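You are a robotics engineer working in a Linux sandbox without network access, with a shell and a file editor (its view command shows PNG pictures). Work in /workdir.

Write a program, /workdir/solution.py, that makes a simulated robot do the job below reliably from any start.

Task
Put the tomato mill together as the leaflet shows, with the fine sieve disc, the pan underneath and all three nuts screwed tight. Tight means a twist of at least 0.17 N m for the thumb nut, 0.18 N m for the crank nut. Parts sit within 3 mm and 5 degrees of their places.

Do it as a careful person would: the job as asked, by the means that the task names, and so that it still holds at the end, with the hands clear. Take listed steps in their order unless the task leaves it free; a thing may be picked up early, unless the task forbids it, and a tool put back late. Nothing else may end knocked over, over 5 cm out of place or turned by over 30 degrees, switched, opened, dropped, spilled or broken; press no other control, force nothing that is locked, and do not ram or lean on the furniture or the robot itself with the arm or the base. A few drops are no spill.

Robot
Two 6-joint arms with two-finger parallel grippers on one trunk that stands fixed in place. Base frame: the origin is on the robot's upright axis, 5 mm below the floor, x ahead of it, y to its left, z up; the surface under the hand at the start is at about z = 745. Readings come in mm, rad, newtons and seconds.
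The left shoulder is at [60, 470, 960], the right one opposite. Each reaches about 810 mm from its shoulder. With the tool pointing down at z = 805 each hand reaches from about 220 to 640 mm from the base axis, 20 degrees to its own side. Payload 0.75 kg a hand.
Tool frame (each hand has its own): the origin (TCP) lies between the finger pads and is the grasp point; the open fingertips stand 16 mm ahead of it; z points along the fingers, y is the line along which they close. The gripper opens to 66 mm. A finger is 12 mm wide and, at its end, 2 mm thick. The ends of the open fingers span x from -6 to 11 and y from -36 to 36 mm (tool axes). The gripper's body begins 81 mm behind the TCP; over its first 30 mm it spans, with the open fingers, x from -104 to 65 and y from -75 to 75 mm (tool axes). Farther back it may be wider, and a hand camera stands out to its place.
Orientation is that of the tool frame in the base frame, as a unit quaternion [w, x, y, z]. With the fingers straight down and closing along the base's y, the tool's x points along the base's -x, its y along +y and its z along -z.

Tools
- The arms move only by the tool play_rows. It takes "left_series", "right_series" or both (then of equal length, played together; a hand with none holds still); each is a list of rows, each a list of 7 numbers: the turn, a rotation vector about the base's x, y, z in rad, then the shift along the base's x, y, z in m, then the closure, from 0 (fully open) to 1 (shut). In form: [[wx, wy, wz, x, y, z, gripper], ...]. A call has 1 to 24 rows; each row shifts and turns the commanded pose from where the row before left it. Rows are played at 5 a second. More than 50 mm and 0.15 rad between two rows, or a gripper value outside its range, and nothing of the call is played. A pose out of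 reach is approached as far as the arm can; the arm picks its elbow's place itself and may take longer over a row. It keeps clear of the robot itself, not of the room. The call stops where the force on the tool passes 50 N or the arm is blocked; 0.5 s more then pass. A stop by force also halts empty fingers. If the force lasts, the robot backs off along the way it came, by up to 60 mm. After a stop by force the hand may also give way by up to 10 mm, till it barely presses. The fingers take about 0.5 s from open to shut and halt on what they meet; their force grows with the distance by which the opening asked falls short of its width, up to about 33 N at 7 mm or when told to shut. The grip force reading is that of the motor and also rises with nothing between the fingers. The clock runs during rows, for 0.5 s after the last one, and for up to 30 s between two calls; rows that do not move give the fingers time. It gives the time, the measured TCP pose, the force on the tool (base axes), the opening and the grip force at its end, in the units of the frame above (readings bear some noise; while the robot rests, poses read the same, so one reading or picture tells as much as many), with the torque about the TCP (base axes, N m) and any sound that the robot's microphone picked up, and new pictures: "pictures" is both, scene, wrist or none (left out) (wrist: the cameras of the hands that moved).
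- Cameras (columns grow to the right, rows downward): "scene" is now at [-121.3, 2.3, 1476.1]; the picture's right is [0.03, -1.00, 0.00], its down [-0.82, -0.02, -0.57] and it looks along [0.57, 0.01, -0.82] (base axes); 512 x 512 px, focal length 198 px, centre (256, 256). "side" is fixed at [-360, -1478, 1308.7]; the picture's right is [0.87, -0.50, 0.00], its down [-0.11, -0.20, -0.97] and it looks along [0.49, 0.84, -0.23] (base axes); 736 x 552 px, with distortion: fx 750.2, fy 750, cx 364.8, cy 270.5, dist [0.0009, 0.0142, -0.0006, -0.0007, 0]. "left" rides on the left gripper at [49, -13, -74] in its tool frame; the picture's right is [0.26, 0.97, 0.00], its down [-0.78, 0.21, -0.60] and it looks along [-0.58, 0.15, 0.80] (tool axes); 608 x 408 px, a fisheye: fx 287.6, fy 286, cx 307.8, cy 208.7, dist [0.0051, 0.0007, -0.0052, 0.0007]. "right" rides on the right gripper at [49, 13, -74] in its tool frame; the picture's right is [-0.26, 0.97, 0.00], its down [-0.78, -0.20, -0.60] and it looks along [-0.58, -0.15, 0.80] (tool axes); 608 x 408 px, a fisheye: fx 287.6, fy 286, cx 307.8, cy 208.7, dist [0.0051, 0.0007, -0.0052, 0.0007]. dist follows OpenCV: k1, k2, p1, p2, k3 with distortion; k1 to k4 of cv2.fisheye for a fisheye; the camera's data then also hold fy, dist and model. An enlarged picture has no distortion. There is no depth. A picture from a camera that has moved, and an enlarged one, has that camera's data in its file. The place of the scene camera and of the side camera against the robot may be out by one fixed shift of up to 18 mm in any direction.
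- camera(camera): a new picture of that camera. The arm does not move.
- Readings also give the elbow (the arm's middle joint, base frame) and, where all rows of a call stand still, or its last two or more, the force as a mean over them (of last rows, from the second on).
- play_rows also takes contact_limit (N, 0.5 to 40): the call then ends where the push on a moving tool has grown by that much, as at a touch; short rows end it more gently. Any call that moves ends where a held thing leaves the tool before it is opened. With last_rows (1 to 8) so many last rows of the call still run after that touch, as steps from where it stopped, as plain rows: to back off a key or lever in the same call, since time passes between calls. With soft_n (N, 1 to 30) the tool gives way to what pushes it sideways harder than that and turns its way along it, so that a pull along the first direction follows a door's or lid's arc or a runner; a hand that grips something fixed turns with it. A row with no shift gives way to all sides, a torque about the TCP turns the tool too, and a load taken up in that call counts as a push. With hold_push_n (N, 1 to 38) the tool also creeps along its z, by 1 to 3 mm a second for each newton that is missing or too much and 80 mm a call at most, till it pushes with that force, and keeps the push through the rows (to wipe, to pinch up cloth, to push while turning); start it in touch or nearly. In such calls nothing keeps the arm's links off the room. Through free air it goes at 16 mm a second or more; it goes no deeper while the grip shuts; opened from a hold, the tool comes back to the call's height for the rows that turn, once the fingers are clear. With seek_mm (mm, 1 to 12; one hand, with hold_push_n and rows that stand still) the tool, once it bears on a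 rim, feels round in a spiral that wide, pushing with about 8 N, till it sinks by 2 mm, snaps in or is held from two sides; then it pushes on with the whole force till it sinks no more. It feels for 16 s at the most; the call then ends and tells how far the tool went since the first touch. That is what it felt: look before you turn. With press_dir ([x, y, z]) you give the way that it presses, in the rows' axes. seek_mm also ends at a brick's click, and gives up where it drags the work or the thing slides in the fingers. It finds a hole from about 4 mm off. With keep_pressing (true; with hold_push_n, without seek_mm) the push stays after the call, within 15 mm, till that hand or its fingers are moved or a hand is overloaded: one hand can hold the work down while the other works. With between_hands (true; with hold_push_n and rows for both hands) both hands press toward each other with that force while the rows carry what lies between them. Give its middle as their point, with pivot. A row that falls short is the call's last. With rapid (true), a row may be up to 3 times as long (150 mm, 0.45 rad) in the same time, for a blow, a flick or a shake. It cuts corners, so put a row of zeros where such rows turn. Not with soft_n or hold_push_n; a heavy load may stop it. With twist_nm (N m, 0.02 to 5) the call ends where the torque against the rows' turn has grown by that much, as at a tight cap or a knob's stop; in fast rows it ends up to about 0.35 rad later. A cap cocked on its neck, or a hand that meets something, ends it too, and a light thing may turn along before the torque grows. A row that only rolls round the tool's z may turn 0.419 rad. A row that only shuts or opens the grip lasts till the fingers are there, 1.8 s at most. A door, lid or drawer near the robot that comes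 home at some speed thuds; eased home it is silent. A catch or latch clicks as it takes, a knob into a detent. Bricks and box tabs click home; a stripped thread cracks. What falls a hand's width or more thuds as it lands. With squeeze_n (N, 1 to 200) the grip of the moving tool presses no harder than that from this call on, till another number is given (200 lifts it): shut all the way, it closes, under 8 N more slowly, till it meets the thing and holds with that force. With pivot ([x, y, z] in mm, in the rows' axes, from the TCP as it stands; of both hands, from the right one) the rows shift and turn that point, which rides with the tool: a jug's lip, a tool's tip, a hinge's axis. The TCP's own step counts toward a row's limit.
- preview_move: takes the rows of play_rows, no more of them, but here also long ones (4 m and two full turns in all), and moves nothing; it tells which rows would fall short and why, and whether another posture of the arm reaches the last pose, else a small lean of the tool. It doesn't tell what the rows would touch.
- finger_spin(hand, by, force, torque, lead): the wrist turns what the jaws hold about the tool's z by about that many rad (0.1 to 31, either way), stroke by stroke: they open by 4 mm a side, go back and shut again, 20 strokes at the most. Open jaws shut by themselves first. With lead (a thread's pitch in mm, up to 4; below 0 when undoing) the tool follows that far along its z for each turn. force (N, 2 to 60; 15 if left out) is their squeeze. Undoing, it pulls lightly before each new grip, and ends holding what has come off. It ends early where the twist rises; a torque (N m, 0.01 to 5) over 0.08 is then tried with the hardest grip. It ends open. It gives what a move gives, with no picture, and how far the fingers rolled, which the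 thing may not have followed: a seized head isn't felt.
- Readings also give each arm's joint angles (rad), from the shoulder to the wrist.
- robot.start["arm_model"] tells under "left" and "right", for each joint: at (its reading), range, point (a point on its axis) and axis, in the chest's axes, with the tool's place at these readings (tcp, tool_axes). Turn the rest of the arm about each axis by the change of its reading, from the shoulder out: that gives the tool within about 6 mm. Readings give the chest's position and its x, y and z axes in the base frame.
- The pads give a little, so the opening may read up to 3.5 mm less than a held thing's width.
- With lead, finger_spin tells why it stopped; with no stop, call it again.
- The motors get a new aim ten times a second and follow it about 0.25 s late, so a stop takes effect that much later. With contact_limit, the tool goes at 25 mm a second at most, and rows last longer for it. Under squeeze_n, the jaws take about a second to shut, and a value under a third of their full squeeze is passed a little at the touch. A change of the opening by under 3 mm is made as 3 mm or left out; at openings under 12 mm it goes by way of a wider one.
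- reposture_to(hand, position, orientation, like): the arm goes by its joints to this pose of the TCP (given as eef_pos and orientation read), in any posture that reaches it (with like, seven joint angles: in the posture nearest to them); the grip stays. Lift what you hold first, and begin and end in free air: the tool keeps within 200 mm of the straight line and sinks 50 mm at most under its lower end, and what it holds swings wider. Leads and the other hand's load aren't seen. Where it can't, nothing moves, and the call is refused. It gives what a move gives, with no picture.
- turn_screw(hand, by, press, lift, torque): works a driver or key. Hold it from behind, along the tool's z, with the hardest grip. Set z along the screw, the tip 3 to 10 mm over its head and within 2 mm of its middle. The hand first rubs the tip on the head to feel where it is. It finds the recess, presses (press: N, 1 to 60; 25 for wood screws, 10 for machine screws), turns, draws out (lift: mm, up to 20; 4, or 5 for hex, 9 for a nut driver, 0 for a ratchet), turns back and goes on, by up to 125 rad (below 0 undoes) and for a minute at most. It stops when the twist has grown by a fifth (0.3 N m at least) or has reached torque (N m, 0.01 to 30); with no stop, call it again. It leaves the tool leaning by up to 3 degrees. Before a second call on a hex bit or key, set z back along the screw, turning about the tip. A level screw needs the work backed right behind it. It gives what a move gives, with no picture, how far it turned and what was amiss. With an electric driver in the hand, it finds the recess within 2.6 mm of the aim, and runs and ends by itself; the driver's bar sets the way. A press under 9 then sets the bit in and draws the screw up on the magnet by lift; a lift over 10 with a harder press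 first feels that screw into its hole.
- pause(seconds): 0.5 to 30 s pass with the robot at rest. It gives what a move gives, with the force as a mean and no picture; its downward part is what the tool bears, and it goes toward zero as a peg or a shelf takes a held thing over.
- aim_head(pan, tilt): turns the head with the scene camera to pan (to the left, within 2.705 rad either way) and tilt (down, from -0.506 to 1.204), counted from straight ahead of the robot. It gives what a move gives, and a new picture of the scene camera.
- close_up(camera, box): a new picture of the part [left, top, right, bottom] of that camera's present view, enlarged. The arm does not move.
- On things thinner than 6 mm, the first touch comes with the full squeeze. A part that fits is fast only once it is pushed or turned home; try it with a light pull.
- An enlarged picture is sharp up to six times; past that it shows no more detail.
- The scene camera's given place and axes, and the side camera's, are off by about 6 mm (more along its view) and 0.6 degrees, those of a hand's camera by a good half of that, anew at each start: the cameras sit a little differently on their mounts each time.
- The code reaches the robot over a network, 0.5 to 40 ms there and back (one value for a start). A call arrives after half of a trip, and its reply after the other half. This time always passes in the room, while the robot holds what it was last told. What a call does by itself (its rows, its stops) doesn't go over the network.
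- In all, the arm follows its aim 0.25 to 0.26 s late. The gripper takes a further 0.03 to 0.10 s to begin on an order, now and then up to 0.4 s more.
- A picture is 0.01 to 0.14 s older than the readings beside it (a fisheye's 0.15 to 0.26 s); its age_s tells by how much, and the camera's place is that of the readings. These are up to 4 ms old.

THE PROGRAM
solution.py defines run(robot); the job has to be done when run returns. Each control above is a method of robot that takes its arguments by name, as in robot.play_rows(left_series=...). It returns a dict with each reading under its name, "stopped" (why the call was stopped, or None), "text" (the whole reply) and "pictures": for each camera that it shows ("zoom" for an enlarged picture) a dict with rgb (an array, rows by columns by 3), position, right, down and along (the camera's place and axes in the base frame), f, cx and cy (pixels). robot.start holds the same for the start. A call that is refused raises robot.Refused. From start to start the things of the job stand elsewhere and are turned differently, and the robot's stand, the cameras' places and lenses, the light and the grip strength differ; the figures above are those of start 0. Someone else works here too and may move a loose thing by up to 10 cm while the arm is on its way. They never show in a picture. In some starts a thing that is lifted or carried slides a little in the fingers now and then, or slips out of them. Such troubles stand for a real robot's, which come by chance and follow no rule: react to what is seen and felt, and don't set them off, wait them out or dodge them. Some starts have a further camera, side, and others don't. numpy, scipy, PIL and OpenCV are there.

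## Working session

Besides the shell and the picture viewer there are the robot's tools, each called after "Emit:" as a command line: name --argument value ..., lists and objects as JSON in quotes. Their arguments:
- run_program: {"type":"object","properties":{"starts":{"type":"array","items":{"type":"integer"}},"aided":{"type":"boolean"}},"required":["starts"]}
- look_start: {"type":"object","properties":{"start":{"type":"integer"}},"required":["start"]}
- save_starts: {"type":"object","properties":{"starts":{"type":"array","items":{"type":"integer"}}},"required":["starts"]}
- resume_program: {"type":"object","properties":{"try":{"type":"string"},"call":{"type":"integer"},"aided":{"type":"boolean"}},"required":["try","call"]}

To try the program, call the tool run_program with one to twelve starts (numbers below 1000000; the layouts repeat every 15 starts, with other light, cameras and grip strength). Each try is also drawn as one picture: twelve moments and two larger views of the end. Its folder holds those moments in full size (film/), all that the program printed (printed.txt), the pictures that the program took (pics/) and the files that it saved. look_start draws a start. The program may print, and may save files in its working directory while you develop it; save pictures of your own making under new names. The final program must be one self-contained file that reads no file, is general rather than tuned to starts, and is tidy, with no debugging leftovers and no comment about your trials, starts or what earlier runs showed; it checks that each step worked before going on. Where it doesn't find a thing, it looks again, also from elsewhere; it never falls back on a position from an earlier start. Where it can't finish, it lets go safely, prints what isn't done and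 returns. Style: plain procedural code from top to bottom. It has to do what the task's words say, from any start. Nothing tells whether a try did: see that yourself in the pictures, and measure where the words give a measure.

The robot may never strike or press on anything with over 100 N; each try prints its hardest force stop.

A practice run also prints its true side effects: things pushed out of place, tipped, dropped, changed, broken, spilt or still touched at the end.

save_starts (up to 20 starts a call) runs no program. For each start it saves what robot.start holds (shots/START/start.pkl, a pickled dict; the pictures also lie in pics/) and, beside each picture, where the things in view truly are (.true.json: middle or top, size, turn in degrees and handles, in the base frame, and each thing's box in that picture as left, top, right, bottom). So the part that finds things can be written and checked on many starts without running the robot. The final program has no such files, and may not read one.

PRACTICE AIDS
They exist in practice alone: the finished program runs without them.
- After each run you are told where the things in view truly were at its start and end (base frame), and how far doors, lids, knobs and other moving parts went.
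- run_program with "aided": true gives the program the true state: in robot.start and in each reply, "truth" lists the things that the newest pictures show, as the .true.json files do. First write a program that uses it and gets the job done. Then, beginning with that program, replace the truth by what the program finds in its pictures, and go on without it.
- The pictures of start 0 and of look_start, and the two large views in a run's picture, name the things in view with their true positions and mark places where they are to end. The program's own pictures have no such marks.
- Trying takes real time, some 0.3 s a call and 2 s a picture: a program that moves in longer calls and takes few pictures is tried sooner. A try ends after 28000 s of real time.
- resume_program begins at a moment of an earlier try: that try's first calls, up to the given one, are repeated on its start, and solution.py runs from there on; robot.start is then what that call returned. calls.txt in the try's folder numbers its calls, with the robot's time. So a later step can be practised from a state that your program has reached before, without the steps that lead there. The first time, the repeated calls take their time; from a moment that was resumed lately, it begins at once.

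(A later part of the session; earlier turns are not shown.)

```bash
cd /workdir && cat src/20_camera.py src/30_shapes.py src/31_parts.py
```

```text
# ---------------------------------------------------------------- cameras

def given_place(picture):
    axes = np.c_[picture['right'], picture['down'], picture['along']]
    return shift(picture['position']) @ turn(Rotation.from_matrix(axes).as_rotvec())


def camera_place(camera, given):
    """Where a camera truly is, from where it is said to be."""
    if camera == 'scene':
        return S['base'][camera] @ given
    mount = S['mount'][camera]
    return true_pose(camera, inverse(camera, given @ inv(mount))) @ mount @ S['askew'][camera]


def snap(camera, box):
    picture = S['robot'].close_up(camera=camera, box=[int(round(v)) for v in box])['pictures']['zoom']
    given = given_place(picture)
    return {'camera': camera, 'rgb': np.ascontiguousarray(picture['rgb'], np.uint8), 'f': picture['f'],
            'centre': np.array([picture['cx'], picture['cy']]) - 0.5,
            'given': given, 'place': camera_place(camera, given),
            'hands': [(tool(hand), gap(hand)) for hand in HANDS]}


def look(camera, point, radius):
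    """An enlarged picture of what lies within the radius round a point."""
    lens = S['lens'][camera]
    given = given_place(lens) if camera == 'scene' else read_pose(camera) @ S['mount'][camera]
    x, y, z = apply(inv(camera_place(camera, given)), point)
    if camera == 'scene':
        middle, half = np.array([x, y]) / z, radius / z
    else:
        middle, half = unit(np.array([x, y])) * np.arctan2(np.hypot(x, y), z), np.arctan(radius / norm([x, y, z]))
    size = np.array(lens['rgb'].shape[1::-1])
    half = np.clip(half * lens['f'], size[0] / 12, size[1] / 2 - 4)
    middle = np.clip(middle * lens['f'] + [lens['cx'], lens['cy']], half, size - half)
    return snap(camera, np.r_[middle - half, middle + half])


def scene_tiles():
    lens = S['lens']['scene']
    size = 2 * round(lens['f'] / 4)
    corners = [np.round([lens['cx'] + i * size, lens['cy'] + j * size]) for j in (-1, 0) for i in (-1.5, -0.5, 0.5)]
    return [snap('scene', np.r_[corner, corner + size]) for corner in corners]


def survey():
    """One large picture of the whole table, from enlarged pictures of the scene camera."""
    tiles = scene_tiles()
    return dict(tiles[0], rgb=np.vstack([np.hstack([tile['rgb'] for tile in row]) for row in (tiles[:3], tiles[3:])]))


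def project(view, points):
    local = (points - view['place'][:3, 3]) @ view['place'][:3, :3]
    return local[..., :2] / np.maximum(local[..., 2:], 1.) * view['f'] + view['centre']


def rays(view, pixels):
    flat = (np.atleast_2d(pixels) - view['centre']) / view['f']
    return unit(np.c_[flat, np.ones(len(flat))]) @ view['place'][:3, :3].T


# ---------------------------------------------------------------- calibration

def parked(hand):
    return tool_pose([300, 480 * SIDE[hand], 1060], 0)


def matched_spots(views):
    """Pairs of pictures, with the pixels at which both show the same spots."""
    sift = cv2.SIFT_create(1800, contrastThreshold=0.008, enable_precise_upscale=True)
    found, pairs = [], []
    for view in views:
        dark = (cv2.GaussianBlur(view['rgb'].max(2), (0, 0), 2) < 75).astype(np.uint8)
        robot = cv2.dilate(cv2.erode(dark, np.ones((15, 15))), np.ones((31, 31)))
        keys, marks = sift.detectAndCompute(cv2.cvtColor(view['rgb'], cv2.COLOR_RGB2GRAY), 1 - robot)
        if len(keys) > 20:
            found.append((view, np.array([key.pt for key in keys]), np.sqrt(marks / marks.sum(1, keepdims=True))))
    for index, (a, pixels_a, marks_a) in enumerate(found):
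        for b, pixels_b, marks_b in found[:index]:
            if a['camera'] == b['camera'] == 'scene':
                continue
            alike = marks_a @ marks_b.T
            own, partner = np.arange(len(alike)), alike.argmax(1)
            best, mutual = alike.max(1), alike.argmax(0)[partner] == own
            alike[own, partner] = 0
            clear = mutual & (1 - best < 0.6 * (1 - alike.max(1)))
            if clear.sum() < 16:
                continue
            at_a, at_b = pixels_a[clear], pixels_b[partner[clear]]
            agree = cv2.findEssentialMat((at_a - a['centre']) / a['f'], (at_b - b['centre']) / b['f'], np.eye(3),
                                         cv2.RANSAC, 0.999, 0.004)[1]
            if agree is not None and agree.sum() >= 14:
                pairs.append((a, b, at_a[agree.ravel() > 0], at_b[agree.ravel() > 0]))
    return pairs


def table_plane(pairs):
    """The lowest level that many matched spots lie on, as its slopes and its height in the middle of the work."""
    spots = []
    for a, b, at_a, at_b in pairs:
        ray_a, ray_b = rays(a, at_a), rays(b, at_b)
        across = np.cross(ray_a, ray_b)
        reach = (np.cross(b['place'][:3, 3] - a['place'][:3, 3], ray_b) * across).sum(1) / (norm(across) ** 2 + 1e-12)
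        spots += list((a['place'][:3, 3] + reach[:, None] * ray_a)[norm(across) > 0.25])
    spots = np.array(spots)
    spots = spots[(norm(spots[:, :2] - MIDDLE[:2]) < 600) & (abs(spots[:, 2] - MIDDLE[2]) < 40)]
    terms = np.c_[spots[:, :2] - MIDDLE[:2], np.ones(len(spots))]
    _, cell, crowd = np.unique(spots[:, :2] // 30, axis=0, return_inverse=True, return_counts=True)
    weights = 1 / (crowd[cell.ravel()] + 2)
    slopes = np.linspace(-0.012, 0.012, 13)
    planes = np.array([(a, b, z) for a in slopes for b in slopes for z in np.arange(-30, 30) + MIDDLE[2]])
    scores = [weights @ (np.exp(-0.5 * above ** 2) - 3. * (abs(above + 10) < 3))
              for above in (spots[:, 2] - terms @ plane for plane in planes)]
    plane = planes[np.argmax(scores)]
    for _ in range(5):
        near = np.sqrt(weights) * np.exp(-0.15 * (spots[:, 2] - terms @ plane) ** 2)
        plane = np.linalg.lstsq(terms * near[:, None], spots[:, 2] * near, rcond=None)[0]
    return plane


def solve_calibration(views):
    """Finds how the arms stand, their joints' offsets and the cameras' seats that make all pictures agree."""
    pairs = matched_spots(views)
    for camera in CAMERAS:
        if sum(len(at) for a, b, at, _ in pairs if camera in (a['camera'], b['camera'])) < 150:
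            raise Trouble('the %s camera shows too little to calibrate by' % camera)
    pivots = (MIDDLE, MIDDLE, S['lens']['scene']['position'])
    spread = np.r_[[0.015, 0.015, 0.02, 12, 12, 12] * 3, [1e-6, 0.01, 0.015, 0.05, 0.05, 0.05] * 2,
                   [0.006, 0.006, 0.006, 3, 3, 6] * 2]

    def misses(x):
        values = (x * spread).reshape(7, 6)
        S['base'] = {camera: stepped(shift(pivot), step) @ inv(shift(pivot))
                     for camera, pivot, step in zip(CAMERAS, pivots, values)}
        S['offsets'] = dict(zip(HANDS, values[3:]))
        S['askew'] = {hand: stepped(np.eye(4), step) for hand, step in zip(HANDS, values[5:])}
        for view in views:
            view['place'] = camera_place(view['camera'], view['given'])
        out = [np.repeat(x / 3, 16)]
        for hand in HANDS:
            usual = tool_pose([400, 250 * SIDE[hand], 850], 0)
            out.append(np.repeat((true_pose(hand, inverse(hand, usual)) - usual)[:3, 3] / 8, 16))
        for a, b, at_a, at_b in pairs:
            base = unit(a['place'][:3, 3] - b['place'][:3, 3])
            ray_a, ray_b = rays(a, at_a), rays(b, at_b)
            across_a, across_b = np.cross(base, ray_a), np.cross(base, ray_b)
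            out.append((across_a * ray_b).sum(1) / np.hypot(norm(across_a), norm(across_b)) / 0.001)
        return np.concatenate(out)

    x = least_squares(misses, np.zeros(len(spread)), loss='soft_l1', f_scale=3, max_nfev=8).x
    x = least_squares(misses, x, loss='cauchy', max_nfev=12).x
    if np.median(abs(misses(x))) > 1.5:
        raise Trouble('the pictures do not agree on a calibration')
    rise_x, rise_y, S['table'] = table_plane(pairs)
    for camera in CAMERAS:
        S['base'][camera] = shift(MIDDLE) @ turn([-rise_y, rise_x, 0]) @ shift(-MIDDLE) @ S['base'][camera]
    print('  calib', len(pairs), np.degrees([rise_x, rise_y]), S['table'])  # DEV


def calibration_views(hand, drift):
    """Pictures of the work from postures that move every joint."""
    views = []
    for x, y, z, heading, lean, roll in (
            (330, 400, 1000, -25, 10, 0), (440, 400, 940, -25, 0, -55), (480, 300, 960, -25, 20, -80),
            (470, 220, 990, -30, 20, 50), (400, 300, 930, 20, 0, 0), (330, 250, 900, -35, 15, 25),
            (300, 120, 930, -70, 15, 80), (290, 30, 970, -55, 0, 30), (350, 130, 1000, -20, 25, -25),
            (400, 230, 1020, -50, -10, 0)):
        side = SIDE[hand]
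        move(hand, tool_pose([x - drift, y * side, z + drift], heading * side, lean, roll * side), speed=40, rest=3)
        views.append(snap(hand, [104, 4, 504, 404]))
    move(hand, parked(hand), speed=45)
    return views


def calibrate(robot):
    S.update(robot=robot, now=robot.start, lens=dict(robot.start['pictures']), closure=dict.fromkeys(HANDS, 0.),
             base=dict.fromkeys(CAMERAS, np.eye(4)), offsets=dict.fromkeys(HANDS, np.zeros(6)),
             askew=dict.fromkeys(HANDS, np.eye(4)))
    S['lag'] = {hand: slack(joints(hand)).mean(0) for hand in HANDS}
    S['mount'] = {hand: inv(read_pose(hand)) @ given_place(S['lens'][hand]) for hand in HANDS}
    for hand in HANDS:
        move(hand, parked(hand), speed=45)
    S['lens']['scene'] = robot.aim_head(pan=0., tilt=0.85)['pictures']['scene']
    views = []
    for drift in (0, 15, 30):
        views += calibration_views('left', drift) + calibration_views('right', drift)
        try:
            solve_calibration(views + scene_tiles())
            return views
        except Trouble as trouble:
            print(trouble)
    raise Trouble('the arms and cameras could not be calibrated')


# ---------------------------------------------------------------- shapes
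# A shape is a list of edges, of round sides (their outline depends on the view) and of solids that hide edges.

def path(points, spacing=1.5):
    points = np.array(points, float)
    along = np.r_[0, np.cumsum(norm(np.diff(points, axis=0)))]
    count = int(np.clip(along[-1] / spacing, 2, 3 * np.sqrt(along[-1]) + 20))
    stops = np.array([np.interp(np.linspace(0, along[-1], 2 * count + 1), along, axis) for axis in points.T]).T
    return [('edge', stops[1::2], unit(np.diff(stops[::2], axis=0)))]


def circle(r, z, x=0., y=0., start=0., end=360., count=120):
    a = np.radians(np.linspace(start, end, count + 1))
    return np.c_[x + r * np.cos(a), y + r * np.sin(a), z + 0 * a]


def ring(r, z, x=0., y=0.):
    return path(circle(r, z, x, y), min(1.5, r / 3))


def oblong(x0, x1, y0, y1, z):
    corners = [(x0, y0, z), (x1, y0, z), (x1, y1, z), (x0, y1, z)]
    return sum((path([corners[k - 1], corners[k]]) for k in range(4)), [])


def solid(*points):
    points = np.vstack(points)
    return [('solid', np.unique(ConvexHull(points).equations.round(5), axis=0), points)]


def block(x0, x1, y0, y1, z0, z1):
    return solid([(x, y, z) for x in (x0, x1) for y in (y0, y1) for z in (z0, z1)])


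def box(x0, x1, y0, y1, z0, z1):
    posts = sum((path([(x, y, z0), (x, y, z1)]) for x in (x0, x1) for y in (y0, y1)), [])
    return oblong(x0, x1, y0, y1, z0) + oblong(x0, x1, y0, y1, z1) + posts + block(x0, x1, y0, y1, z0, z1)


def side(r0, z0, r1, z1, x=0., y=0.):
    count = int(np.clip((z1 - z0) / 1.5, 2, 20))
    share = (np.arange(count) + 0.5) / count
    return [('side', np.c_[x + 0 * share, y + 0 * share, z0 + (z1 - z0) * share],
             (r0 + (r1 - r0) * share, (r1 - r0) / (z1 - z0)))]


def rod(r, z0, z1, x=0., y=0.):
    return side(r, z0, r, z1, x, y) + solid(circle(r, z0, x, y, count=24), circle(r, z1, x, y, count=24))


def drum(r, z0, z1, x=0., y=0.):
    return rod(r, z0, z1, x, y) + ring(r, z0, x, y) + ring(r, z1, x, y)


def wall(r0, z0, r1, z1, thickness):
    rims = ((r0, z0), (r0 - thickness, z0), (r1, z1), (r1 - thickness, z1))
    return sum((solid(*[circle(r, z, 0, 0, a, a + 20, 2) for r, z in rims]) for a in range(0, 360, 20)),
               side(r0, z0, r1, z1))


def blade(r, start, end, z0, z1):
    rim = circle(r, np.linspace(z0, z1, 15), 0, 0, start, end, 14)
    root = rim * [0.22, 0.22, 1]
    shape = path(rim) + path([root[0], rim[0]]) + path([root[-1], rim[-1]])
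    for k in range(14):
        top = np.r_[rim[k:k + 2], root[k:k + 2]]
        shape += solid(top, top - 1.5 * UP)
    return shape


# Each thing stands on its origin, with x pointing away from its front; sizes are scaled to what is seen.
STUD = 87.35
SHAPES = {
    'frame': box(-66, 66, -85, 85, 1.3, 6.6) + ring(51.8, 9) + ring(55.3, 70.6) + ring(44.2, 71.8)
    + wall(55.3, 70.6, 55.3, 89, 3.5) + wall(55.3, 89, 75, 145.6, 3.7) + ring(75, 145.6) + ring(71.3, 145.6)
    + sum((rod(4.3, 8, 95, 33.1 * i, 74 * j) for i in (-1, 1) for j in (-1, 1)), [])
    + sum((box(-12, 12, 75 * j, 100.5 * j, 138.2, 145) + rod(2.8, 145, 163.4, 0, STUD * j)
           + ring(2.2, 164.4, 0, STUD * j) for j in (-1, 1)), []),
    'pan': wall(48.3, 2.5, 51.6, 41, 2) + ring(51.9, 42.7) + ring(48.3, 2.4) + ring(47, 2)
    + box(-126, -53, -8.15, 8.15, 32.25, 38.7) + solid(circle(48, 0, count=18), circle(48, 2, count=18)),
    'disc': rod(50.8, 0, 2) + ring(50.8, 1.6) + drum(8.55, 2, 17.2) + ring(5, 17.2),
    'rotor': drum(10.4, 13.7, 32.6) + rod(5.67, 32.6, 78) + ring(5.67, 78) + box(-3.25, 3.25, -3.25, 3.25, 79, 89.6)
    + rod(2.75, 89.6, 99) + ring(2.2, 100) + blade(46.4, -89, 190, 0.8, 28.8),
    'spring': rod(8.85, 1.5, 31) + ring(8.85, 31) + ring(7.05, 31) + ring(8.85, 1.5),
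    'bar': box(-12.25, 12.25, -100.6, 100.6, 0.3, 7.4) + ring(6.3, 7.4) + ring(3.55, 7.4, 0, STUD)
    + ring(3.55, 7.4, 0, -STUD),
    'thumb nut': drum(11.8, 3.7, 13.2) + ring(3.1, 13.2),
    'crank': drum(10.1, 0, 11.2) + oblong(-3.55, 3.55, -3.55, 3.55, 11.7) + box(-65.2, -10, -6.2, 6.2, 0.4, 4.2)
    + rod(10.35, 8, 32, -58.1),
    'crank nut': drum(12.35, 0, 14.3) + ring(10.45, 16.2),
    'tip': rod(2.8, -10, -1) + ring(2.2, 0),
}
TEXTURES = {'spring': sum((ring(8.9, z) for z in (9, 16, 23)), [])}
ROUND = ('disc', 'spring', 'thumb nut', 'crank nut')

# The ranges of log(red / green), of log(green / blue) and of the strength of a thing's pattern.
LOOKS = {'grey': ([-0.2, -0.2, 0], [0.3, 0.35, 9]), 'frame': ([0.3, -0.3, 0], [1.3, 0.7, 9]),
         'crank': ([-0.1, -0.1, 0], [0.4, 0.7, 9]), 'thumb nut': ([0, 0.45, 0], [0.7, 2.5, 9]),
         'spring': ([-0.2, -0.2, 0.27], [0.3, 0.35, 9])}
```

```bash
cd /workdir && cat src/40_see.py src/50_find.py; cat dev/build.sh dev/res.sh dev/full.py dev/off.py; ls dev; ls runs | tail -30
```

```text
# ---------------------------------------------------------------- fitting shapes to pictures

FINGER = solid([(x, y, 16) for x in (-3, 7.5) for y in (0, 2)], [(-9, 3.5, -62), (13, 3.5, -62)],
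               [(x, y, z) for x in (-22, 25) for y in (19, 38) for z in (-45, -81)])
PALM = block(-35, 35, -75, 75, -200, -81)


def sized(T):
    return T @ np.diag([S['scale']] * 3 + [1])


def hidden(points, eye, shape, T, margin):
    """Which of the points the shape hides from the eye."""
    points, eye = apply(inv(T), points), apply(inv(T), eye)
    out = np.zeros(len(points), bool)
    for kind, planes, _ in shape:
        if kind == 'solid':
            start = points @ planes[:, :3].T + planes[:, 3] - margin
            slope = (eye - points) @ planes[:, :3].T
            cross = -start / np.where(abs(slope) < 1e-9, 1e-9, slope)
            out |= np.where(slope < 0, cross, 0).max(1, initial=0) < np.where(slope >= 0, cross, 1).min(1, initial=1)
    return out


def outline(view, shape, T, others=()):
    """The points and directions, in the shape's own frame, of the edges that a picture should show."""
    eye = view['place'][:3, 3]
    points, directions = [], []
    for kind, at, more in shape:
        if kind == 'edge':
            points.append(at)
            directions.append(more)
        elif kind == 'side':
            radius, slope = more
            toward = apply(inv(sized(T)), eye) - at[0]
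            cosine = (radius[0] + slope * toward[2]) / max(norm(toward[:2]), 1e-6)
            for way in (-1, 1) if abs(cosine) < 1 else ():
                outward = rz(bearing(toward) + way * np.degrees(np.arccos(cosine)))[:3, 0]
                points.append(at + radius[:, None] * outward)
                directions.append(np.tile(unit(UP + slope * outward), (len(at), 1)))
    points, directions = np.vstack(points), np.vstack(directions)
    world = apply(sized(T), points)
    blocked = hidden(world, eye, shape, sized(T), -0.15)
    for other, place in others:
        blocked |= hidden(world, eye, other, sized(place), -0.15)
    for place, opening in view['hands']:
        blocked |= hidden(world, eye, PALM, place, 0)
        for way in (-1, 1):
            blocked |= hidden(world, eye, FINGER, place @ np.diag([1, way, 1, 1]) @ shift(0, opening / 2, 0), 0.3)
    return points[~blocked], directions[~blocked]


def shown(view, pixels):
    return ((pixels > 4) & (pixels < np.subtract(view['rgb'].shape[1::-1], 5))).all(-1)


def in_picture(view, T, points, directions):
    """The pixels of edge points, the edges' normals there, and which of them lie inside the picture."""
    pixels = project(view, apply(sized(T), points))
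    along = project(view, apply(sized(T), points + 0.1 * directions)) - pixels
    return pixels, unit(along[:, ::-1] * [1, -1]), shown(view, pixels)


def pixels_per_mm(view, point):
    return view['f'] / max(apply(inv(view['place']), point)[2], 10.)


def sample(image, pixels):
    flat = pixels.reshape(-1, pixels.shape[-2], 2).astype(np.float32)
    return cv2.remap(image, flat, None, cv2.INTER_LINEAR).reshape(pixels.shape[:-1] + image.shape[2:])


def slopes(view):
    """The picture's colour gradient as its products xx, xy and yy."""
    if 'slopes' not in view:
        tones = cv2.GaussianBlur(np.log(view['rgb'].astype(np.float32) + 30), (0, 0), 1.1)
        tones = 2.5 * tones - 1.5 * tones.mean(2, keepdims=True)
        gx, gy = cv2.Sobel(tones, -1, 1, 0) / 8, cv2.Sobel(tones, -1, 0, 1) / 8
        view['slopes'] = np.dstack([(gx * gx).mean(2), (gx * gy).mean(2), (gy * gy).mean(2)])
    return view['slopes']


def edge_field(view, blur):
    """The doubled direction of the nearest edge at each pixel, of length 1 where the edge is plain."""
    key = ('field', round(blur, 1))
    if key not in view:
        xx, xy, yy = cv2.GaussianBlur(slopes(view), (0, 0), blur).transpose(2, 0, 1)
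        view[key] = np.dstack([xx - yy, 2 * xy]) / (xx + yy + np.float32(0.0005 / np.hypot(1, blur)))[..., None]
    return view[key]


def agreement(view, pixels, normals, blur):
    field = sample(edge_field(view, max(blur, 0.6)), pixels)
    return field[..., 0] * (normals[..., 0] ** 2 - normals[..., 1] ** 2) + field[..., 1] * 2 * normals.prod(-1)


def scan(views, shape, poses, reach, step, others=(), axes=np.eye(3)[:2]):
    """Slides a shape from each of the poses along two axes; gives the best score and its pose."""
    spots = np.arange(-reach, reach + step / 2, step)
    offsets = np.array([(a, b) for a in spots for b in spots]) @ axes
    best = (-1, poses[0])
    for T in poses:
        scores = []
        for view in views:
            points, directions = outline(view, shape, T, others)
            _, normals, inside = in_picture(view, T, points, directions)
            use = np.nonzero(inside)[0][::1 + inside.sum() // 250]
            if len(use) >= 12:
                pixels = project(view, apply(sized(T), points[use]) + offsets[:, None])
                scores.append(agreement(view, pixels, normals[use], 0.4 * step * pixels_per_mm(view, T[:3, 3])))
        if scores:
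            scores = np.hstack(scores).mean(1)
            if scores.max() > best[0]:
                best = (scores.max(), shift(offsets[scores.argmax()]) @ T)
    return best


def turned(T, angles):
    return [T @ rz(angle) for angle in angles]


def nearest_edges(view, pixels, normals, reach):
    """How far along each normal the likeliest edge lies, in pixels, and how plain it is."""
    steps = np.arange(-np.ceil(2 * reach), np.ceil(2 * reach) + 0.1)
    xx, xy, yy = sample(slopes(view), pixels[:, None] + steps[:, None] * normals[:, None]).transpose(2, 0, 1)
    nx, ny = normals.T[:, :, None]
    across = np.sqrt(np.maximum((xx - yy) * (nx * nx - ny * ny) + 4 * xy * nx * ny, 0))
    left, middle, right = across[:, :-2], across[:, 1:-1], across[:, 2:]
    plain = np.where((middle >= left) & (middle > right), middle ** 2 / (middle ** 2 + 0.02 ** 2), 0)
    pick = np.arange(len(pixels)), (plain * middle ** 0.3 * np.exp(-0.5 * (steps[1:-1] / reach) ** 2)).argmax(1)
    fraction = (right - left)[pick] / np.maximum(2 * (2 * middle - left - right)[pick], 1e-9)
    return steps[1:-1][pick[1]] + np.clip(fraction, -0.5, 0.5), plain[pick]


def fit(views, shape, T, spread, others=(), reach=1.5, expected=None, growth=1e-9):
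    """Fits a shape's edges to pictures. The spread tells how far it may turn (degrees) and shift (mm) from
    the expected pose, along its own axes; with growth, the common scale of all things is fitted too.
    Gives the share of its edges that were found, and its pose."""
    expected = T if expected is None else expected
    spread = np.r_[np.radians(spread[:3]), spread[3:], growth]
    nudges = [stepped(np.eye(4), 1e-4 * e) for e in np.eye(6)] + [np.diag([1.0001] * 3 + [1])]
    found = 0
    for index, width in enumerate(np.geomspace(reach, 0.2, 7)):
        if index in (0, 3):
            outlines = [outline(view, shape, T, others) for view in views]
        rows, misses, hits = [np.diag(1 / spread)], [-np.r_[between(np.eye(4), inv(expected) @ T), 0] / spread], []
        for view, (points, directions) in zip(views, outlines):
            pixels, normals, inside = in_picture(view, T, points, directions)
            if inside.sum() < 6:
                continue
            points, pixels, normals = points[inside], pixels[inside], normals[inside]
            zoom = pixels_per_mm(view, apply(sized(T), points.mean(0)))
            window = max(width * zoom, 1.5)
            miss, plain = nearest_edges(view, pixels, normals, window)
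            J = np.array([((project(view, apply(sized(T @ nudge), points)) - pixels) * normals).sum(1) / 1e-4
                          for nudge in nudges]).T
            weight = np.sqrt(plain / (1 + (miss / (0.7 * window)) ** 2)) / max(0.5 * zoom, 1.5)
            rows.append(J * weight[:, None])
            misses.append(miss * weight)
            hits.append(np.sqrt(plain) * (abs(miss) < max(0.35 * zoom, 1.2)))
        if sum(map(len, hits)) < 12:
            return 0., T
        step = np.linalg.lstsq(np.vstack(rows), np.concatenate(misses), rcond=None)[0]
        T = T @ stepped(np.eye(4), step)
        S['scale'] *= 1 + step[6]
        found = np.concatenate(hits).mean()
    return found, T


def looks_amiss(view, name, T):
    """How far the colour and the pattern at a thing's place are from that thing's."""
    points = np.vstack([(corners + corners.mean(0)) / 2 for kind, _, corners in SHAPES[name] if kind == 'solid'])
    pixels = project(view, apply(sized(T), points))
    red, green, blue = np.log(sample(view['rgb'], pixels) + 10.).mean(0)
    pattern = np.median(np.sqrt(sample(slopes(view), pixels)[:, ::2].sum(1))) * pixels_per_mm(view, T[:3, 3])
    looks = np.array([red - green, green - blue, 4 * pattern])
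    S['looks'] = looks  # DEV
    return norm(looks - np.clip(looks, *LOOKS.get(name, LOOKS['grey'])))


def sightings(view, name, places, reach, step, turns):
    """The likeliest poses of a thing near the given places, each with its score, the best first."""
    shape = SHAPES[name] + TEXTURES.get(name, [])
    rough = [scan([view], shape, turned(T, turns), reach, step) for T in places if shown(view, project(view, T[:3, 3]))]
    rough.sort(key=lambda seen: looks_amiss(view, name, seen[1]) - seen[0])
    out = []
    for _, T in rough[:6]:
        T = scan([view], shape, turned(T, range(-4, 5, 2) if len(turns) > 1 else [0]), step, step / 3)[1]
        found, T = fit([view], SHAPES[name], T, [0.01, 0.01, 3, 5, 5, 0.01])
        if all(norm(T[:3, 3] - other[:3, 3]) > 15 for _, other in out):
            out.append(((found + scan([view], shape, [T], 0, 1)[0]) / 2 - looks_amiss(view, name, T), T))
    return sorted(out, key=lambda seen: -seen[0])


# ---------------------------------------------------------------- finding things

# How high over the table each thing is laid out, how fine the search for it is, and the least score that counts.
BOARD = 11
SEARCH = {'frame': (0, 5, 0.2), 'pan': (BOARD, 4, 0.58), 'disc': (BOARD, 3, 0.5), 'rotor': (14, 3, 0.48),
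          'spring': (BOARD, 2, 0.42), 'bar': (19.6, 3, 0.7), 'thumb nut': (BOARD, 2, 0.65),
          'crank': (BOARD, 2.5, 0.55), 'crank nut': (BOARD, 2, 0.65)}


def is_coarse(view, T):
    """Whether a sieve disc has large holes: then its pattern outlasts a blur."""
    spots = np.dstack(np.meshgrid(np.arange(-45, 45, 0.5), np.arange(-45, 45, 0.5), [2.]))
    tones = np.log(sample(view['rgb'], project(view, apply(sized(T), spots))).mean(2) + 10)
    pattern = cv2.GaussianBlur(tones, (0, 0), 3) - cv2.GaussianBlur(tones, (0, 0), 6)
    return np.median(abs(pattern[abs(norm(spots) - 29) < 11])) > 0.05


def search(view, name, near=MIDDLE, radius=650, turns=range(-16, 17, 8), below=0):
    """Looks for a thing that stands upright within a radius round a point; gives its likely poses, with scores."""
    laid_out, step, _ = SEARCH[name]
    reach = (6 if name == 'spring' else 12) * step
    height = S['table'] + (laid_out - below) * S['scale']
    places = [shift(x, y, height) for x in np.arange(200 + reach, 780, 2 * reach)
              for y in np.arange(-560, 660, 2 * reach) if np.hypot(x - near[0], y - near[1]) < radius]
    seen = sightings(view, name, places, reach, step, (0,) if name in ROUND else turns)
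    print('  search', name, [(round(float(score), 2), T[:2, 3].astype(int).tolist()) for score, T in seen[:3]])  # DEV
    return [(score, T) for score, T in seen if not (name == 'disc' and is_coarse(view, T))]


def likeliest(name, seen, count):
    return [T for score, T in sorted(seen, key=lambda sighting: -sighting[0])[:count] if score > SEARCH[name][2]]


def lookouts(hand):
    """Pictures of the table: first the scene camera's, then a hand camera's from several places."""
    park(hand)
    yield survey()
    for x, y in ((470, 280), (440, 120), (280, 260), (500, 440)):
        travel(hand, tool_pose([x, y * SIDE[hand], S['table'] + OVER_ALL], -25 * SIDE[hand], -8), OVER_ALL)
        play(hand, [], rest=2)
        yield snap(hand, [104, 4, 504, 404])


def find(hand, name):
    """The next place to try for a loose thing: where it was seen last, else where it is seen now.
    Places that were tried before count for less."""
    tried = S['tried'].setdefault(name, [])
    if not S['loose'].get(name):
        for view in lookouts(hand):
            seen = [(score - 0.1 * sum(norm((T - other)[:3, 3]) < 15 for other in tried[1:]), T)
                    for below in {0, SEARCH[name][0]}
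                    for score, T in search(view, name, [480, 250 * SIDE[hand]], 400, range(-180, 180, 10), below)]
            S['loose'][name] = likeliest(name, seen, 2)
            if S['loose'][name]:
                break
        else:
            tried.clear()
            raise Trouble('the %s is not to be seen' % name)
    tried.append(S['loose'][name].pop(0))
    return tried[-1]


def take_stock(views):
    """Finds the mill, the size of things by it, and the parts."""
    for view in lookouts('right'):
        for T in likeliest('frame', search(view, 'frame', turns=range(-32, 33, 8)), 2):
            S['scale'] = 1.02
            for pictures, reach in (([view], 5), ([view], 3), ([view] + views, 2), ([view] + views, 1)):
                found, T = fit(pictures, SHAPES['frame'], T, [0.01, 0.01, 3, 5, 5, 2], reach=reach, growth=0.05)
            print('  mill', round(found, 2), ps(T), S['scale'])  # DEV
            if found < 0.45:
                continue
            S['mill'], S['table'] = T, T[2, 3]
            for name in ('pan', 'disc', 'bar'):
                S['loose'][name] = likeliest(name, search(view, name), 1)
            for bar in S['loose']['bar']:
                for name in ('rotor', 'spring', 'thumb nut', 'crank', 'crank nut'):
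                    S['loose'][name] = likeliest(name, search(view, name, bar[:3, 3], 190), 1 + (name == 'thumb nut'))
            return
    raise Trouble('the mill is not to be seen')


#!/bin/sh
# usage: dev/build.sh mainfile  (mainfile defines main(robot))
cd /workdir
(cat src/[1-8]*.py; echo "np.set_printoptions(precision=3,suppress=True,linewidth=200)"; cat dev/devtools.py "$@" dev/log.py) > solution.py
python3 -m py_compile solution.py
#!/bin/sh
# usage: dev/res.sh RUN STATE MAINFILE : build a program that resumes from a saved state
cd /workdir
python3 - "$1" "$2" <<'P' > /tmp/blob.py
import sys,base64,pickle,glob
r,s=sys.argv[1].split('_');f='/workdir/runs/%03d_start%s/state_%s.pkl'%(int(r),s,sys.argv[2]);b=open(f,'rb').read()
print('BLOB=%r'%base64.b64encode(b).decode());print(f,'call',pickle.loads(b)['call'],file=sys.stderr)
P
dev/build.sh /tmp/blob.py "$3"
main=run
PATIENCE=3
import glob,pickle,sys,json
sys.path.insert(0,'/workdir/dev')
for _f in sorted(glob.glob('/workdir/src/[1-8]*.py')): exec(compile(open(_f).read(),_f,'exec'))
from plot import plot,grid
np.set_printoptions(precision=2,suppress=True,linewidth=170)
def rundir(run): return run if '/' in run else glob.glob('/workdir/runs/%03d_start%s'%(int(run.split('_')[0]),run.split('_')[1]))[0]
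def views(run,state='end',load=True,keep=True):
    run=rundir(run)
    S.update(pickle.load(open(run+'/state_%s.pkl'%state,'rb')))
    V=pickle.load(open(run+'/views.pkl','rb'))
    files=sorted(glob.glob(run+'/pics/*_zoom.png'),key=lambda f:int(f.split('/')[-1].split('_')[0]))
    own=sorted(glob.glob(run+'/v_*.jpg'))
    if own: files=own
    for v,f in zip(V,files):
        v['file']=f
        if not keep or v['call']<52: v['place']=camera_place(v['camera'],v['given'])
        if load: v['rgb']=cv2.imread(f)[...,::-1].copy()
    if len(files)!=len(V): print('files',len(files),'views',len(V))
    return V
def ps(T):
    return '[%.1f %.1f %.1f yaw %.1f tilt %.1f (%.1f %.1f)]'%(*T[:3,3],yaw_of(T),tilt_of(T),*np.degrees(T[:2,2]))
def tile(v,im=None,size=400,text=''):
    im=(v['rgb'] if im is None else im)[...,::-1]
    if v['camera']!='scene': im=im[::-1,::-1]
    im=cv2.resize(np.ascontiguousarray(im),(size,size),interpolation=cv2.INTER_AREA if size<im.shape[0] else cv2.INTER_CUBIC)
    cv2.putText(im,'%s %s %s %s'%(v.get('id',''),v['camera'][0],v.get('tag',''),text),(3,14),0,0.45,(255,255,0),1)
    return im
def draw(v,items,size=500,text='',others=()):
    k=size/len(v['rgb']);im=cv2.resize(v['rgb'],(size,size),interpolation=cv2.INTER_AREA if k<1 else cv2.INTER_CUBIC)
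    for n,(shape,T) in enumerate(items):
        if isinstance(shape,str): shape=SHAPES[shape]
        P,D=outline(v,shape,T,others)
        for p in (project(v,apply(sized(T),P))+0.5)*k-0.5:
            if abs(p).max()<5000: cv2.circle(im,tuple(np.round(p*16).astype(int)),12,[(0,255,0),(0,255,255),(255,0,255)][n%3],-1,cv2.LINE_AA,4)
    return tile(v,im,size,text)
NAMES={'mill frame':'frame','catch pan':'pan','fine sieve disc':'disc','paddle rotor':'rotor','coil spring':'spring','cross bar':'bar','crank':'crank','thumb nut':'thumb nut','crank nut':'crank nut'}
def true_T(t,s=1):
    n=NAMES[t['name']]
    return shift(*t['centre'][:2],t['foot_top_z'][0])@rz(t['yaw']+90)@shift({'pan':37.5,'crank':29}.get(n,0)*s,0,0)
def truths(start):
    seen={}
    for f in glob.glob(f'/workdir/shots/{start%15}/pics/*.true.json'):
        for t in json.load(open(f))['things']: seen[(t['name'],tuple(t['centre']))]=t
    return list(seen.values())
def stitched(tiles):
    return dict(tiles[0], rgb=np.vstack([np.hstack([t['rgb'] for t in row]) for row in (tiles[:3], tiles[3:6])]))
def log(run): return pickle.load(open(rundir(run)+'/log.pkl','rb'))
base0.py
build.sh
caltest.py
data.py
devtools.py
dims.py
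dry.py
e1.py
e10.py
e11.py
e2.py
e3.py
e4.py
e5.py
e6.py
e7.py
e8.py
e9.py
ed.py
fitkin.py
fric.py
full.py
kin.py
kin0.py
lags.py
lay.py
log.py
mont.py
nuts.py
off.py
ortho.py
plot.py
recal.py
res.sh
sfm.py
show.py
shows.py
stock.py
tab.py
tq.py
trace.py
022_start0
022_start1
022_start2
022_start3
022_start4
022_start5
023_start0
023_start2
023_start7
024_start2
024_start4
024_start7
025_start0
025_start2
025_start4
025_start7
026_start10
026_start12
026_start13
026_start8
026_start9
027_start12
028_start10
028_start11
028_start12
028_start13
028_start14
028_start5
028_start6
028_start8
```

```bash
cd /workdir && cat dev/devtools.py dev/log.py dev/shows.py dev/trace.py dev/dry.py dev/ed.py; echo; grep -n -v "^  search\|TIGHTEN" runs/028_start11/out.txt | cut -c1-190 | sed -n '1,200p' | tail -75
```

```text
import pickle as _pk
_VIEWS=[]
_snap=snap
def snap(camera,box):
    v=_snap(camera,box)
    v['id']=len(_VIEWS)
    _VIEWS.append({k:(a.copy() if hasattr(a,'copy') else a) for k,a in v.items() if k!='rgb'}|{'call':S['robot'].n,'tag':S.get('tag',''),'fits':[]})
    cv2.imwrite('v_%03d.jpg'%v['id'],v['rgb'][...,::-1],[cv2.IMWRITE_JPEG_QUALITY,97,cv2.IMWRITE_JPEG_SAMPLING_FACTOR,cv2.IMWRITE_JPEG_SAMPLING_FACTOR_444])
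    return v
_fit=fit
def fit(views,shape,T,*a,**k):
    f,N=_fit(views,shape,T,*a,**k)
    name=([n for n in SHAPES if SHAPES[n] is shape]+['?'])[0]
    for v in views:
        if v['rgb'].shape[1]<1000: _VIEWS[v['id']]['fits'].append((name,T,N,f))
    return f,N
def save_state(name):
    _pk.dump({k:v for k,v in S.items() if k not in('robot','lens','now')}|{'now':{k:v for k,v in S['now'].items() if k!='pictures'},'lens':{c:{a:(b if a!='rgb' else b.shape) for a,b in p.items()} for c,p in S['lens'].items()},'call':S['robot'].n},open('state_%s.pkl'%name,'wb'))
def save_views():
    _pk.dump(_VIEWS,open('views.pkl','wb'))
def load_state(robot,blob=None):
    import base64
    S.update(_pk.loads(base64.b64decode(blob or BLOB)));S['robot']=robot;robot.n=S['call']
    for p in S['lens'].values(): p['rgb']=np.zeros(p['rgb'],'u1')
    if 'left_eef_pos' in robot.start: S['now']=robot.start
def ps(T):
    return '[%.1f %.1f %.1f yaw %.1f tilt %.1f %.1f]'%(*T[:3,3],yaw_of(T),*np.degrees(T[:2,2]))
def truth(*names):
    for t in S['robot'].camera(camera='scene').get('truth',[]):
        if any(n in t['name'] for n in names): print('   TRUE',t['name'],t['centre'],t.get('yaw',0)+90,t.get('tilt'),t['foot_top_z'])
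def trace(*a):
    print(S['robot'].n,*a,file=open('trace.txt','a'))
_print=print
def print(*a,**k):
    if 'file' in k: return _print(*a,**k)
    _print(S['robot'].n if 'robot' in S else '',*a,file=open('trace.txt','a'),**k)
    _print(S['robot'].n if 'robot' in S else '',*a,file=open('out.txt','a'),**k)
    if not (a and str(a[0]).startswith('  ')): _print(*a,**k)
import pickle as _pk, time as _tm
class _Log:
    def __init__(s, robot):
        s._r=robot; s.start=robot.start; s.Refused=robot.Refused; s.log=[('start',{},s._strip(robot.start))]; s.n=0
    def _strip(s,r):
        d={k:v for k,v in r.items() if k!='pictures'}
        d['pictures']={c:{k:v for k,v in p.items() if k!='rgb'} for c,p in (r.get('pictures') or {}).items()}
        return d
    def __getattr__(s,name):
        f=getattr(s._r,name)
        def g(**kw):
            s.n+=1
            try:
                r=f(**kw)
            except s.Refused as e:
                s.log.append((name,kw,{'refused':str(e)})); raise
            s.log.append((name,kw,s._strip(r)))
            return r
        return g
    def save(s):
        _pk.dump(s.log,open('log.pkl','wb'))
def run(robot):
    R=_Log(robot)
    t=_tm.time()
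    try:
        main(R)
    finally:
        R.save(); save_views(); save_state("end"); print('real',round(_tm.time()-t),'cpu',round(_tm.process_time()))
# usage: shows.py SIZE COLS RUN:id,id,... RUN:id...   (draws the last fit of each shape in these views)
exec(open('/workdir/dev/off.py').read())
ims=[]
for a in sys.argv[3:]:
    r,ids=a.split(':');V=views(r,load=False,keep=True)
    for i in map(int,ids.split(',')):
        v=V[i];v['rgb']=cv2.imread(v['file'])[...,::-1].copy();F={n:(N,f) for n,T,N,f in v['fits'] if n!='?'}
        ims.append(draw(v,[(n,F[n][0]) for n in F],int(sys.argv[1]),r+' c%d '%v['call']+' '.join('%s %.2f'%(n,F[n][1]) for n in F)))
grid(ims,int(sys.argv[2]))
import sys,pickle
exec(open('src/10_arm.py').read())
np.set_printoptions(precision=1,suppress=True,linewidth=200,floatmode='fixed')
run,h,a,b=sys.argv[1],sys.argv[2],int(sys.argv[3]),int(sys.argv[4])
L=pickle.load(open(run+'/log.pkl','rb'))
def pose(r): S['now']=r;return read_pose(h)
P=pose(L[0][2])
for i,(n,kw,r) in enumerate(L):
    if h+'_eef_pos' not in r: continue
    T=pose(r)
    if a<=i<=b and (h+'_series' in kw or n!='play_rows'):
        C=P
        for row in kw.get(h+'_series',[]): C=stepped(C,np.array(row[:6])*[1,1,1,1000,1000,1000])
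        print(i,len(kw.get(h+'_series',[])),'dc',np.round((inverse(h,C)-inverse(h,P))*1000).astype(int),'dq',np.round((inverse(h,T)-inverse(h,P))*1000).astype(int),T[:3,3],'q12',inverse(h,T)[1:3].round(2).tolist(),'F',r[h+'_ft_force'],r[h+'_wrist_torque'][2],r[h+'_finger_gap'],(r['stopped'] or '')[:60])
    P=T
# dry run: perfect robot, perfect vision; catches code errors and reach problems
import io,contextlib
exec(open('/workdir/dev/off.py').read())
def save_state(*a):pass
trace=truth=save_state
W=[0];EXT={}
class R:
    class Refused(Exception):pass
    def __init__(s): s.P={h:parked(h) for h in HANDS};s.g=dict.fromkeys(HANDS,66.);s.start=s.read();s.n=0
    def read(s,stopped=None):
        d={'stopped':stopped,'text':''}
        for h in HANDS:
            x,y,z,w=Rotation.from_matrix(s.P[h][:3,:3]).as_quat()
            d.update({h+'_eef_pos':s.P[h][:3,3],h+'_orientation':[w,x,y,z],h+'_finger_gap':s.g[h],h+'_ft_force':0,h+'_wrist_torque':[0,0,.4]})
        return d
    def play_rows(s,**k):
        s.n+=1
        for h in HANDS:
            for r in k.get(h+'_series',[]):
                assert len(k[h+'_series'])<=24
                if 'twist_nm' in k and k['twist_nm']<.2 and sys._getframe(4).f_locals.get('left',9)<1.2: return s.read('torque')
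                s.P[h]=stepped(s.P[h],np.array(r[:6])*[1,1,1,1e3,1e3,1e3]);q=inverse(h,s.P[h])
                if q[2]<.35 or abs(q[5])>3 or q[4]<.25 or q[4]>2.2 or abs(q[3])>2.4: EXT[(S['done'],h)]=q.round(2)
                if r[6]<1: s.g[h]=66*(1-r[6])
                elif 'squeeze_n' in k:
                    f=sys._getframe(4);n=f.f_code.co_name
                    s.g[h]=f.f_locals['width'] if n in('grasp','slide_mill') else 21
        return s.read()
def look(c,p,r): return {"id":0}
def scan(v,sh,poses,*a): return 1,poses[len(poses)//2]
def fit(v,sh,T,*a,**k): return .9,(raised(T,-1.5) if sh is SHAPES['pan'] and norm((T-S['mill'])[:2,3])<5 else T)
PATIENCE=0
_lower=lower
def lower(h,T): _lower(h,T);move(h,holding_at(h,T));return 0
for st in map(int,sys.argv[1:] or range(15)):
    def calibrate(robot):
        S.update(robot=robot,now=robot.start,closure=dict.fromkeys(HANDS,0.),base=dict.fromkeys(CAMERAS,np.eye(4)),offsets=dict.fromkeys(HANDS,np.zeros(6)),lag={h:np.zeros(6) for h in HANDS})
    def take_stock(v):
        for t in truths(st):
            if t['name'] in NAMES: S['loose'].setdefault(NAMES[t['name']],[]).append(true_T(t))
        S['mill']=S['loose']['frame'][0];S['table']=S['mill'][2,3]
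    slack=lambda q:np.zeros((2,6))
    EXT.clear();r=R();b=io.StringIO()
    with contextlib.redirect_stdout(b): run(r)
    print(st,r.n,[l for l in b.getvalue().split('\n') if l[:3] in('Try','Whi')],EXT)
def sub(f,a,b):
    f='/workdir/src/'+f;s=open(f).read();assert a in s,(f,a);open(f,'w').write(s.replace(a,b,1))
def block(f,start,end,new):
    f='/workdir/src/'+f;s=open(f).read();i=s.index(start);j=s.index(end,i) if end else len(s);open(f,'w').write(s[:i]+new+s[j:])

33:171   see pan [46] 0.87 [0.3 0.1 9.9 yaw 0.5 tilt -0.3 -0.2]
34:171   FITTED pan [0.3 0.1 9.9 yaw 0.5 tilt -0.3 -0.2] [-0.1  0.3 -0.2]
35:177   see disc [47] 0.94 [508.0 193.6 753.1 yaw 0.0 tilt -0.0 0.0]
36:179   see disc [48] 0.9 [507.9 193.6 752.8 yaw -0.9 tilt 0.0 0.0]
37:179   see disc [47, 48] 0.9 [508.0 193.6 752.9 yaw -0.2 tilt -0.0 0.0]
38:196   held disc [49] 0.78 0.83 [-0.4 1.3 0.0 yaw -0.0 tilt -0.2 -0.1] 15.5
39:197   see frame [50] 0.82 [286.3 -40.7 742.3 yaw -92.6 tilt 0.1 0.0]
40:199   held disc [51] 0.79 0.78 [-0.1 -0.1 -0.4 yaw -0.0 tilt -0.0 0.1] 15.5
41:206   lowered 0.5 [0.8 0.4] 2
42:211   see frame [52] 0.8 [284.9 -40.0 742.5 yaw -92.6 tilt 0.1 0.0]
43:212   see disc [53] 0.91 [0.7 0.8 76.1 yaw 57.3 tilt 0.1 0.0]
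44:212   FITTED disc [0.7 0.8 76.1 yaw 57.3 tilt 0.1 0.0] [-0.8  0.7 -0.5]
45:219   see frame [54] 0.79 [285.2 -41.2 743.6 yaw -92.7 tilt -0.1 0.2]
46:226   see rotor [55] 0.84 [579.0 -214.4 756.1 yaw -6.7 tilt 0.1 0.1]
47:228   see rotor [56] 0.8 [578.8 -214.5 755.8 yaw -6.7 tilt 0.1 0.1]
48:228   see rotor [55, 56] 0.8 [578.9 -214.4 755.8 yaw -6.7 tilt 0.3 0.1]
49:246   held rotor [57, 58] 0.7 0.71 [-3.8 -2.0 -2.4 yaw -1.5 tilt 2.7 1.8] 10.8
50:248   see frame [59, 60] 0.77 [284.9 -39.9 742.6 yaw -92.4 tilt 0.1 0.0]
51:251   held rotor [61, 62] 0.75 0.75 [-0.2 -0.5 -0.1 yaw -0.3 tilt 0.2 0.3] 10.8
52:268   lowered -0.5 [-0.6 -0.8] 2
53:274   see frame [63, 64] 0.78 [284.9 -39.7 742.6 yaw -92.5 tilt 0.1 0.0]
54:276   see rotor [65, 66] 0.77 [0.8 0.8 79.4 yaw 122.5 tilt -0.2 0.1]
55:276   FITTED rotor [0.8 0.8 79.4 yaw 122.5 tilt -0.2 0.1] [0.  0.1 0.2]
56:283   see spring [67] 0.74 [585.7 -350.1 753.1 yaw -0.0 tilt 0.0 -0.0]
57:285   see spring [68] 0.8 [585.7 -350.3 753.1 yaw 0.1 tilt 0.0 -0.0]
58:285   see spring [67, 68] 0.78 [585.8 -350.3 753.1 yaw 0.1 tilt 0.0 -0.0]
59:301   held spring [69, 70] 0.6 0.69 [-0.1 0.3 0.1 yaw -0.0 tilt 0.0 0.1] 16.2
60:303   see frame [71, 72] 0.76 [284.8 -40.2 742.5 yaw -92.4 tilt 0.1 0.1]
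61:306   SLID spring 0.62 0.78 [1.3 0.7 -1.7 yaw 0.0 tilt -1.7 -1.3]
62:306   held spring [73, 74] 0.78 0.78 [1.2 0.8 -1.4 yaw 0.0 tilt -1.7 -1.0] 16.2
63:337   lowered -1.2 [-0.3 -1.2] 2
64:343   see frame [75, 76] 0.79 [284.9 -39.9 742.6 yaw -92.4 tilt 0.1 0.0]
65:345   see spring [77, 78] 0.71 [-0.6 1.2 112.6 yaw 145.4 tilt 0.1 0.0]
66:345   FITTED spring [-0.6 1.2 112.6 yaw 145.4 tilt 0.1 0.0] [-0.4 -1.1  1. ]
67:351   see bar [79] 0.99 [471.5 -256.0 761.7 yaw -6.6 tilt 0.0 0.1]
68:353   see bar [80] 0.99 [471.5 -256.1 761.6 yaw -6.6 tilt 0.0 0.1]
69:353   see bar [79, 80] 0.99 [471.5 -256.0 761.6 yaw -6.6 tilt 0.0 0.1]
70:365   held bar [81, 82] 0.83 0.83 [-1.7 0.8 -0.8 yaw 0.0 tilt -0.9 -0.2] 24.5
71:367   see frame [83, 84] 0.76 [284.8 -39.7 742.7 yaw -92.4 tilt 0.1 0.0]
72:370   held bar [85, 86] 0.86 0.86 [0.1 0.0 -0.1 yaw -0.0 tilt 0.2 0.1] 24.5
73:374   rub at 41.9
74:388   rub at 18.8
75:396   rub at 18.5
76:407   rub at 17.8
77:418   rub at 16.2
78:427   rub at 15.2
79:432   rub at 4.6
80:444   rub at 3.7
81:453   lowered 3.8 [ 0.  -0.2] 12
82:459   see frame [87, 88] 0.65 [285.2 -39.6 742.5 yaw -92.3 tilt 0.1 0.1]
83:461   see bar [89, 90] 0.52 [8.6 -4.6 151.8 yaw 0.0 tilt 0.7 1.0]
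84:461   FITTED bar [8.6 -4.6 151.8 yaw 0.0 tilt 0.7 1.0] [ 5.   8.4 -5.5]
85:461 Trying again, as the bar does not sit in its place.
86:470   see frame [91] 0.68 [285.3 -39.1 742.5 yaw -92.4 tilt 0.1 0.1]
87:475   see frame [92] 0.73 [285.2 -39.8 742.1 yaw -92.5 tilt 0.0 -0.1]
88:480   see bar [93] 0.78 [8.8 -4.6 152.8 yaw 0.2 tilt 1.9 0.9]
89:482   see bar [94] 0.78 [8.7 -4.9 154.3 yaw 0.2 tilt 2.5 -0.0]
90:482   see bar [93, 94] 0.78 [8.8 -4.8 154.2 yaw 0.2 tilt 2.2 -0.0]
91:496   SLID bar 0.35 0.64 [-0.1 -0.1 7.5 yaw -0.0 tilt 2.3 -0.4]
92:496   held bar [95, 96] 0.64 0.64 [-0.7 -0.2 7.8 yaw 0.1 tilt 1.8 -0.3] 21.6
93:498   see frame [97, 98] 0.76 [285.1 -39.5 742.5 yaw -92.3 tilt 0.1 0.1]
94:501   held bar [99, 100] 0.59 0.58 [-0.6 0.5 -1.4 yaw -0.0 tilt 6.0 -0.1] 21.6
95:515   rub at 16.3
96:519   rub at 13.5
97:528   lowered 13.3 [1.5 2.1] 12
98:528 Trying again, as the bar catches on its way down.
99:536   see frame [101] 0.73 [283.4 -41.7 742.5 yaw -92.2 tilt 0.1 0.1]
100:541   see frame [102] 0.77 [283.3 -41.5 742.7 yaw -92.2 tilt 0.1 0.2]
101:542 Trying again, as the right arm stopped: stopped in row 13 (right hand): the held thing left the tool; the commanded pose is now the measured one.
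102:551   see frame [103] 0.71 [283.3 -41.6 742.5 yaw -92.2 tilt 0.1 0.1]
103:556   see frame [104] 0.77 [283.4 -41.7 742.6 yaw -92.2 tilt 0.0 0.0]
104:561   see bar [105] 0.25 [13.9 -1.9 146.4 yaw -6.7 tilt -0.6 -0.6]
105:561 Trying again, as the bar is not where it was expected.
106:561 Giving up, as a step failed again and again. Not done: cross bar, first thumb nut, second thumb nut, crank, knob to the front, crank nut.
107:570 real 1098 cpu 74
```

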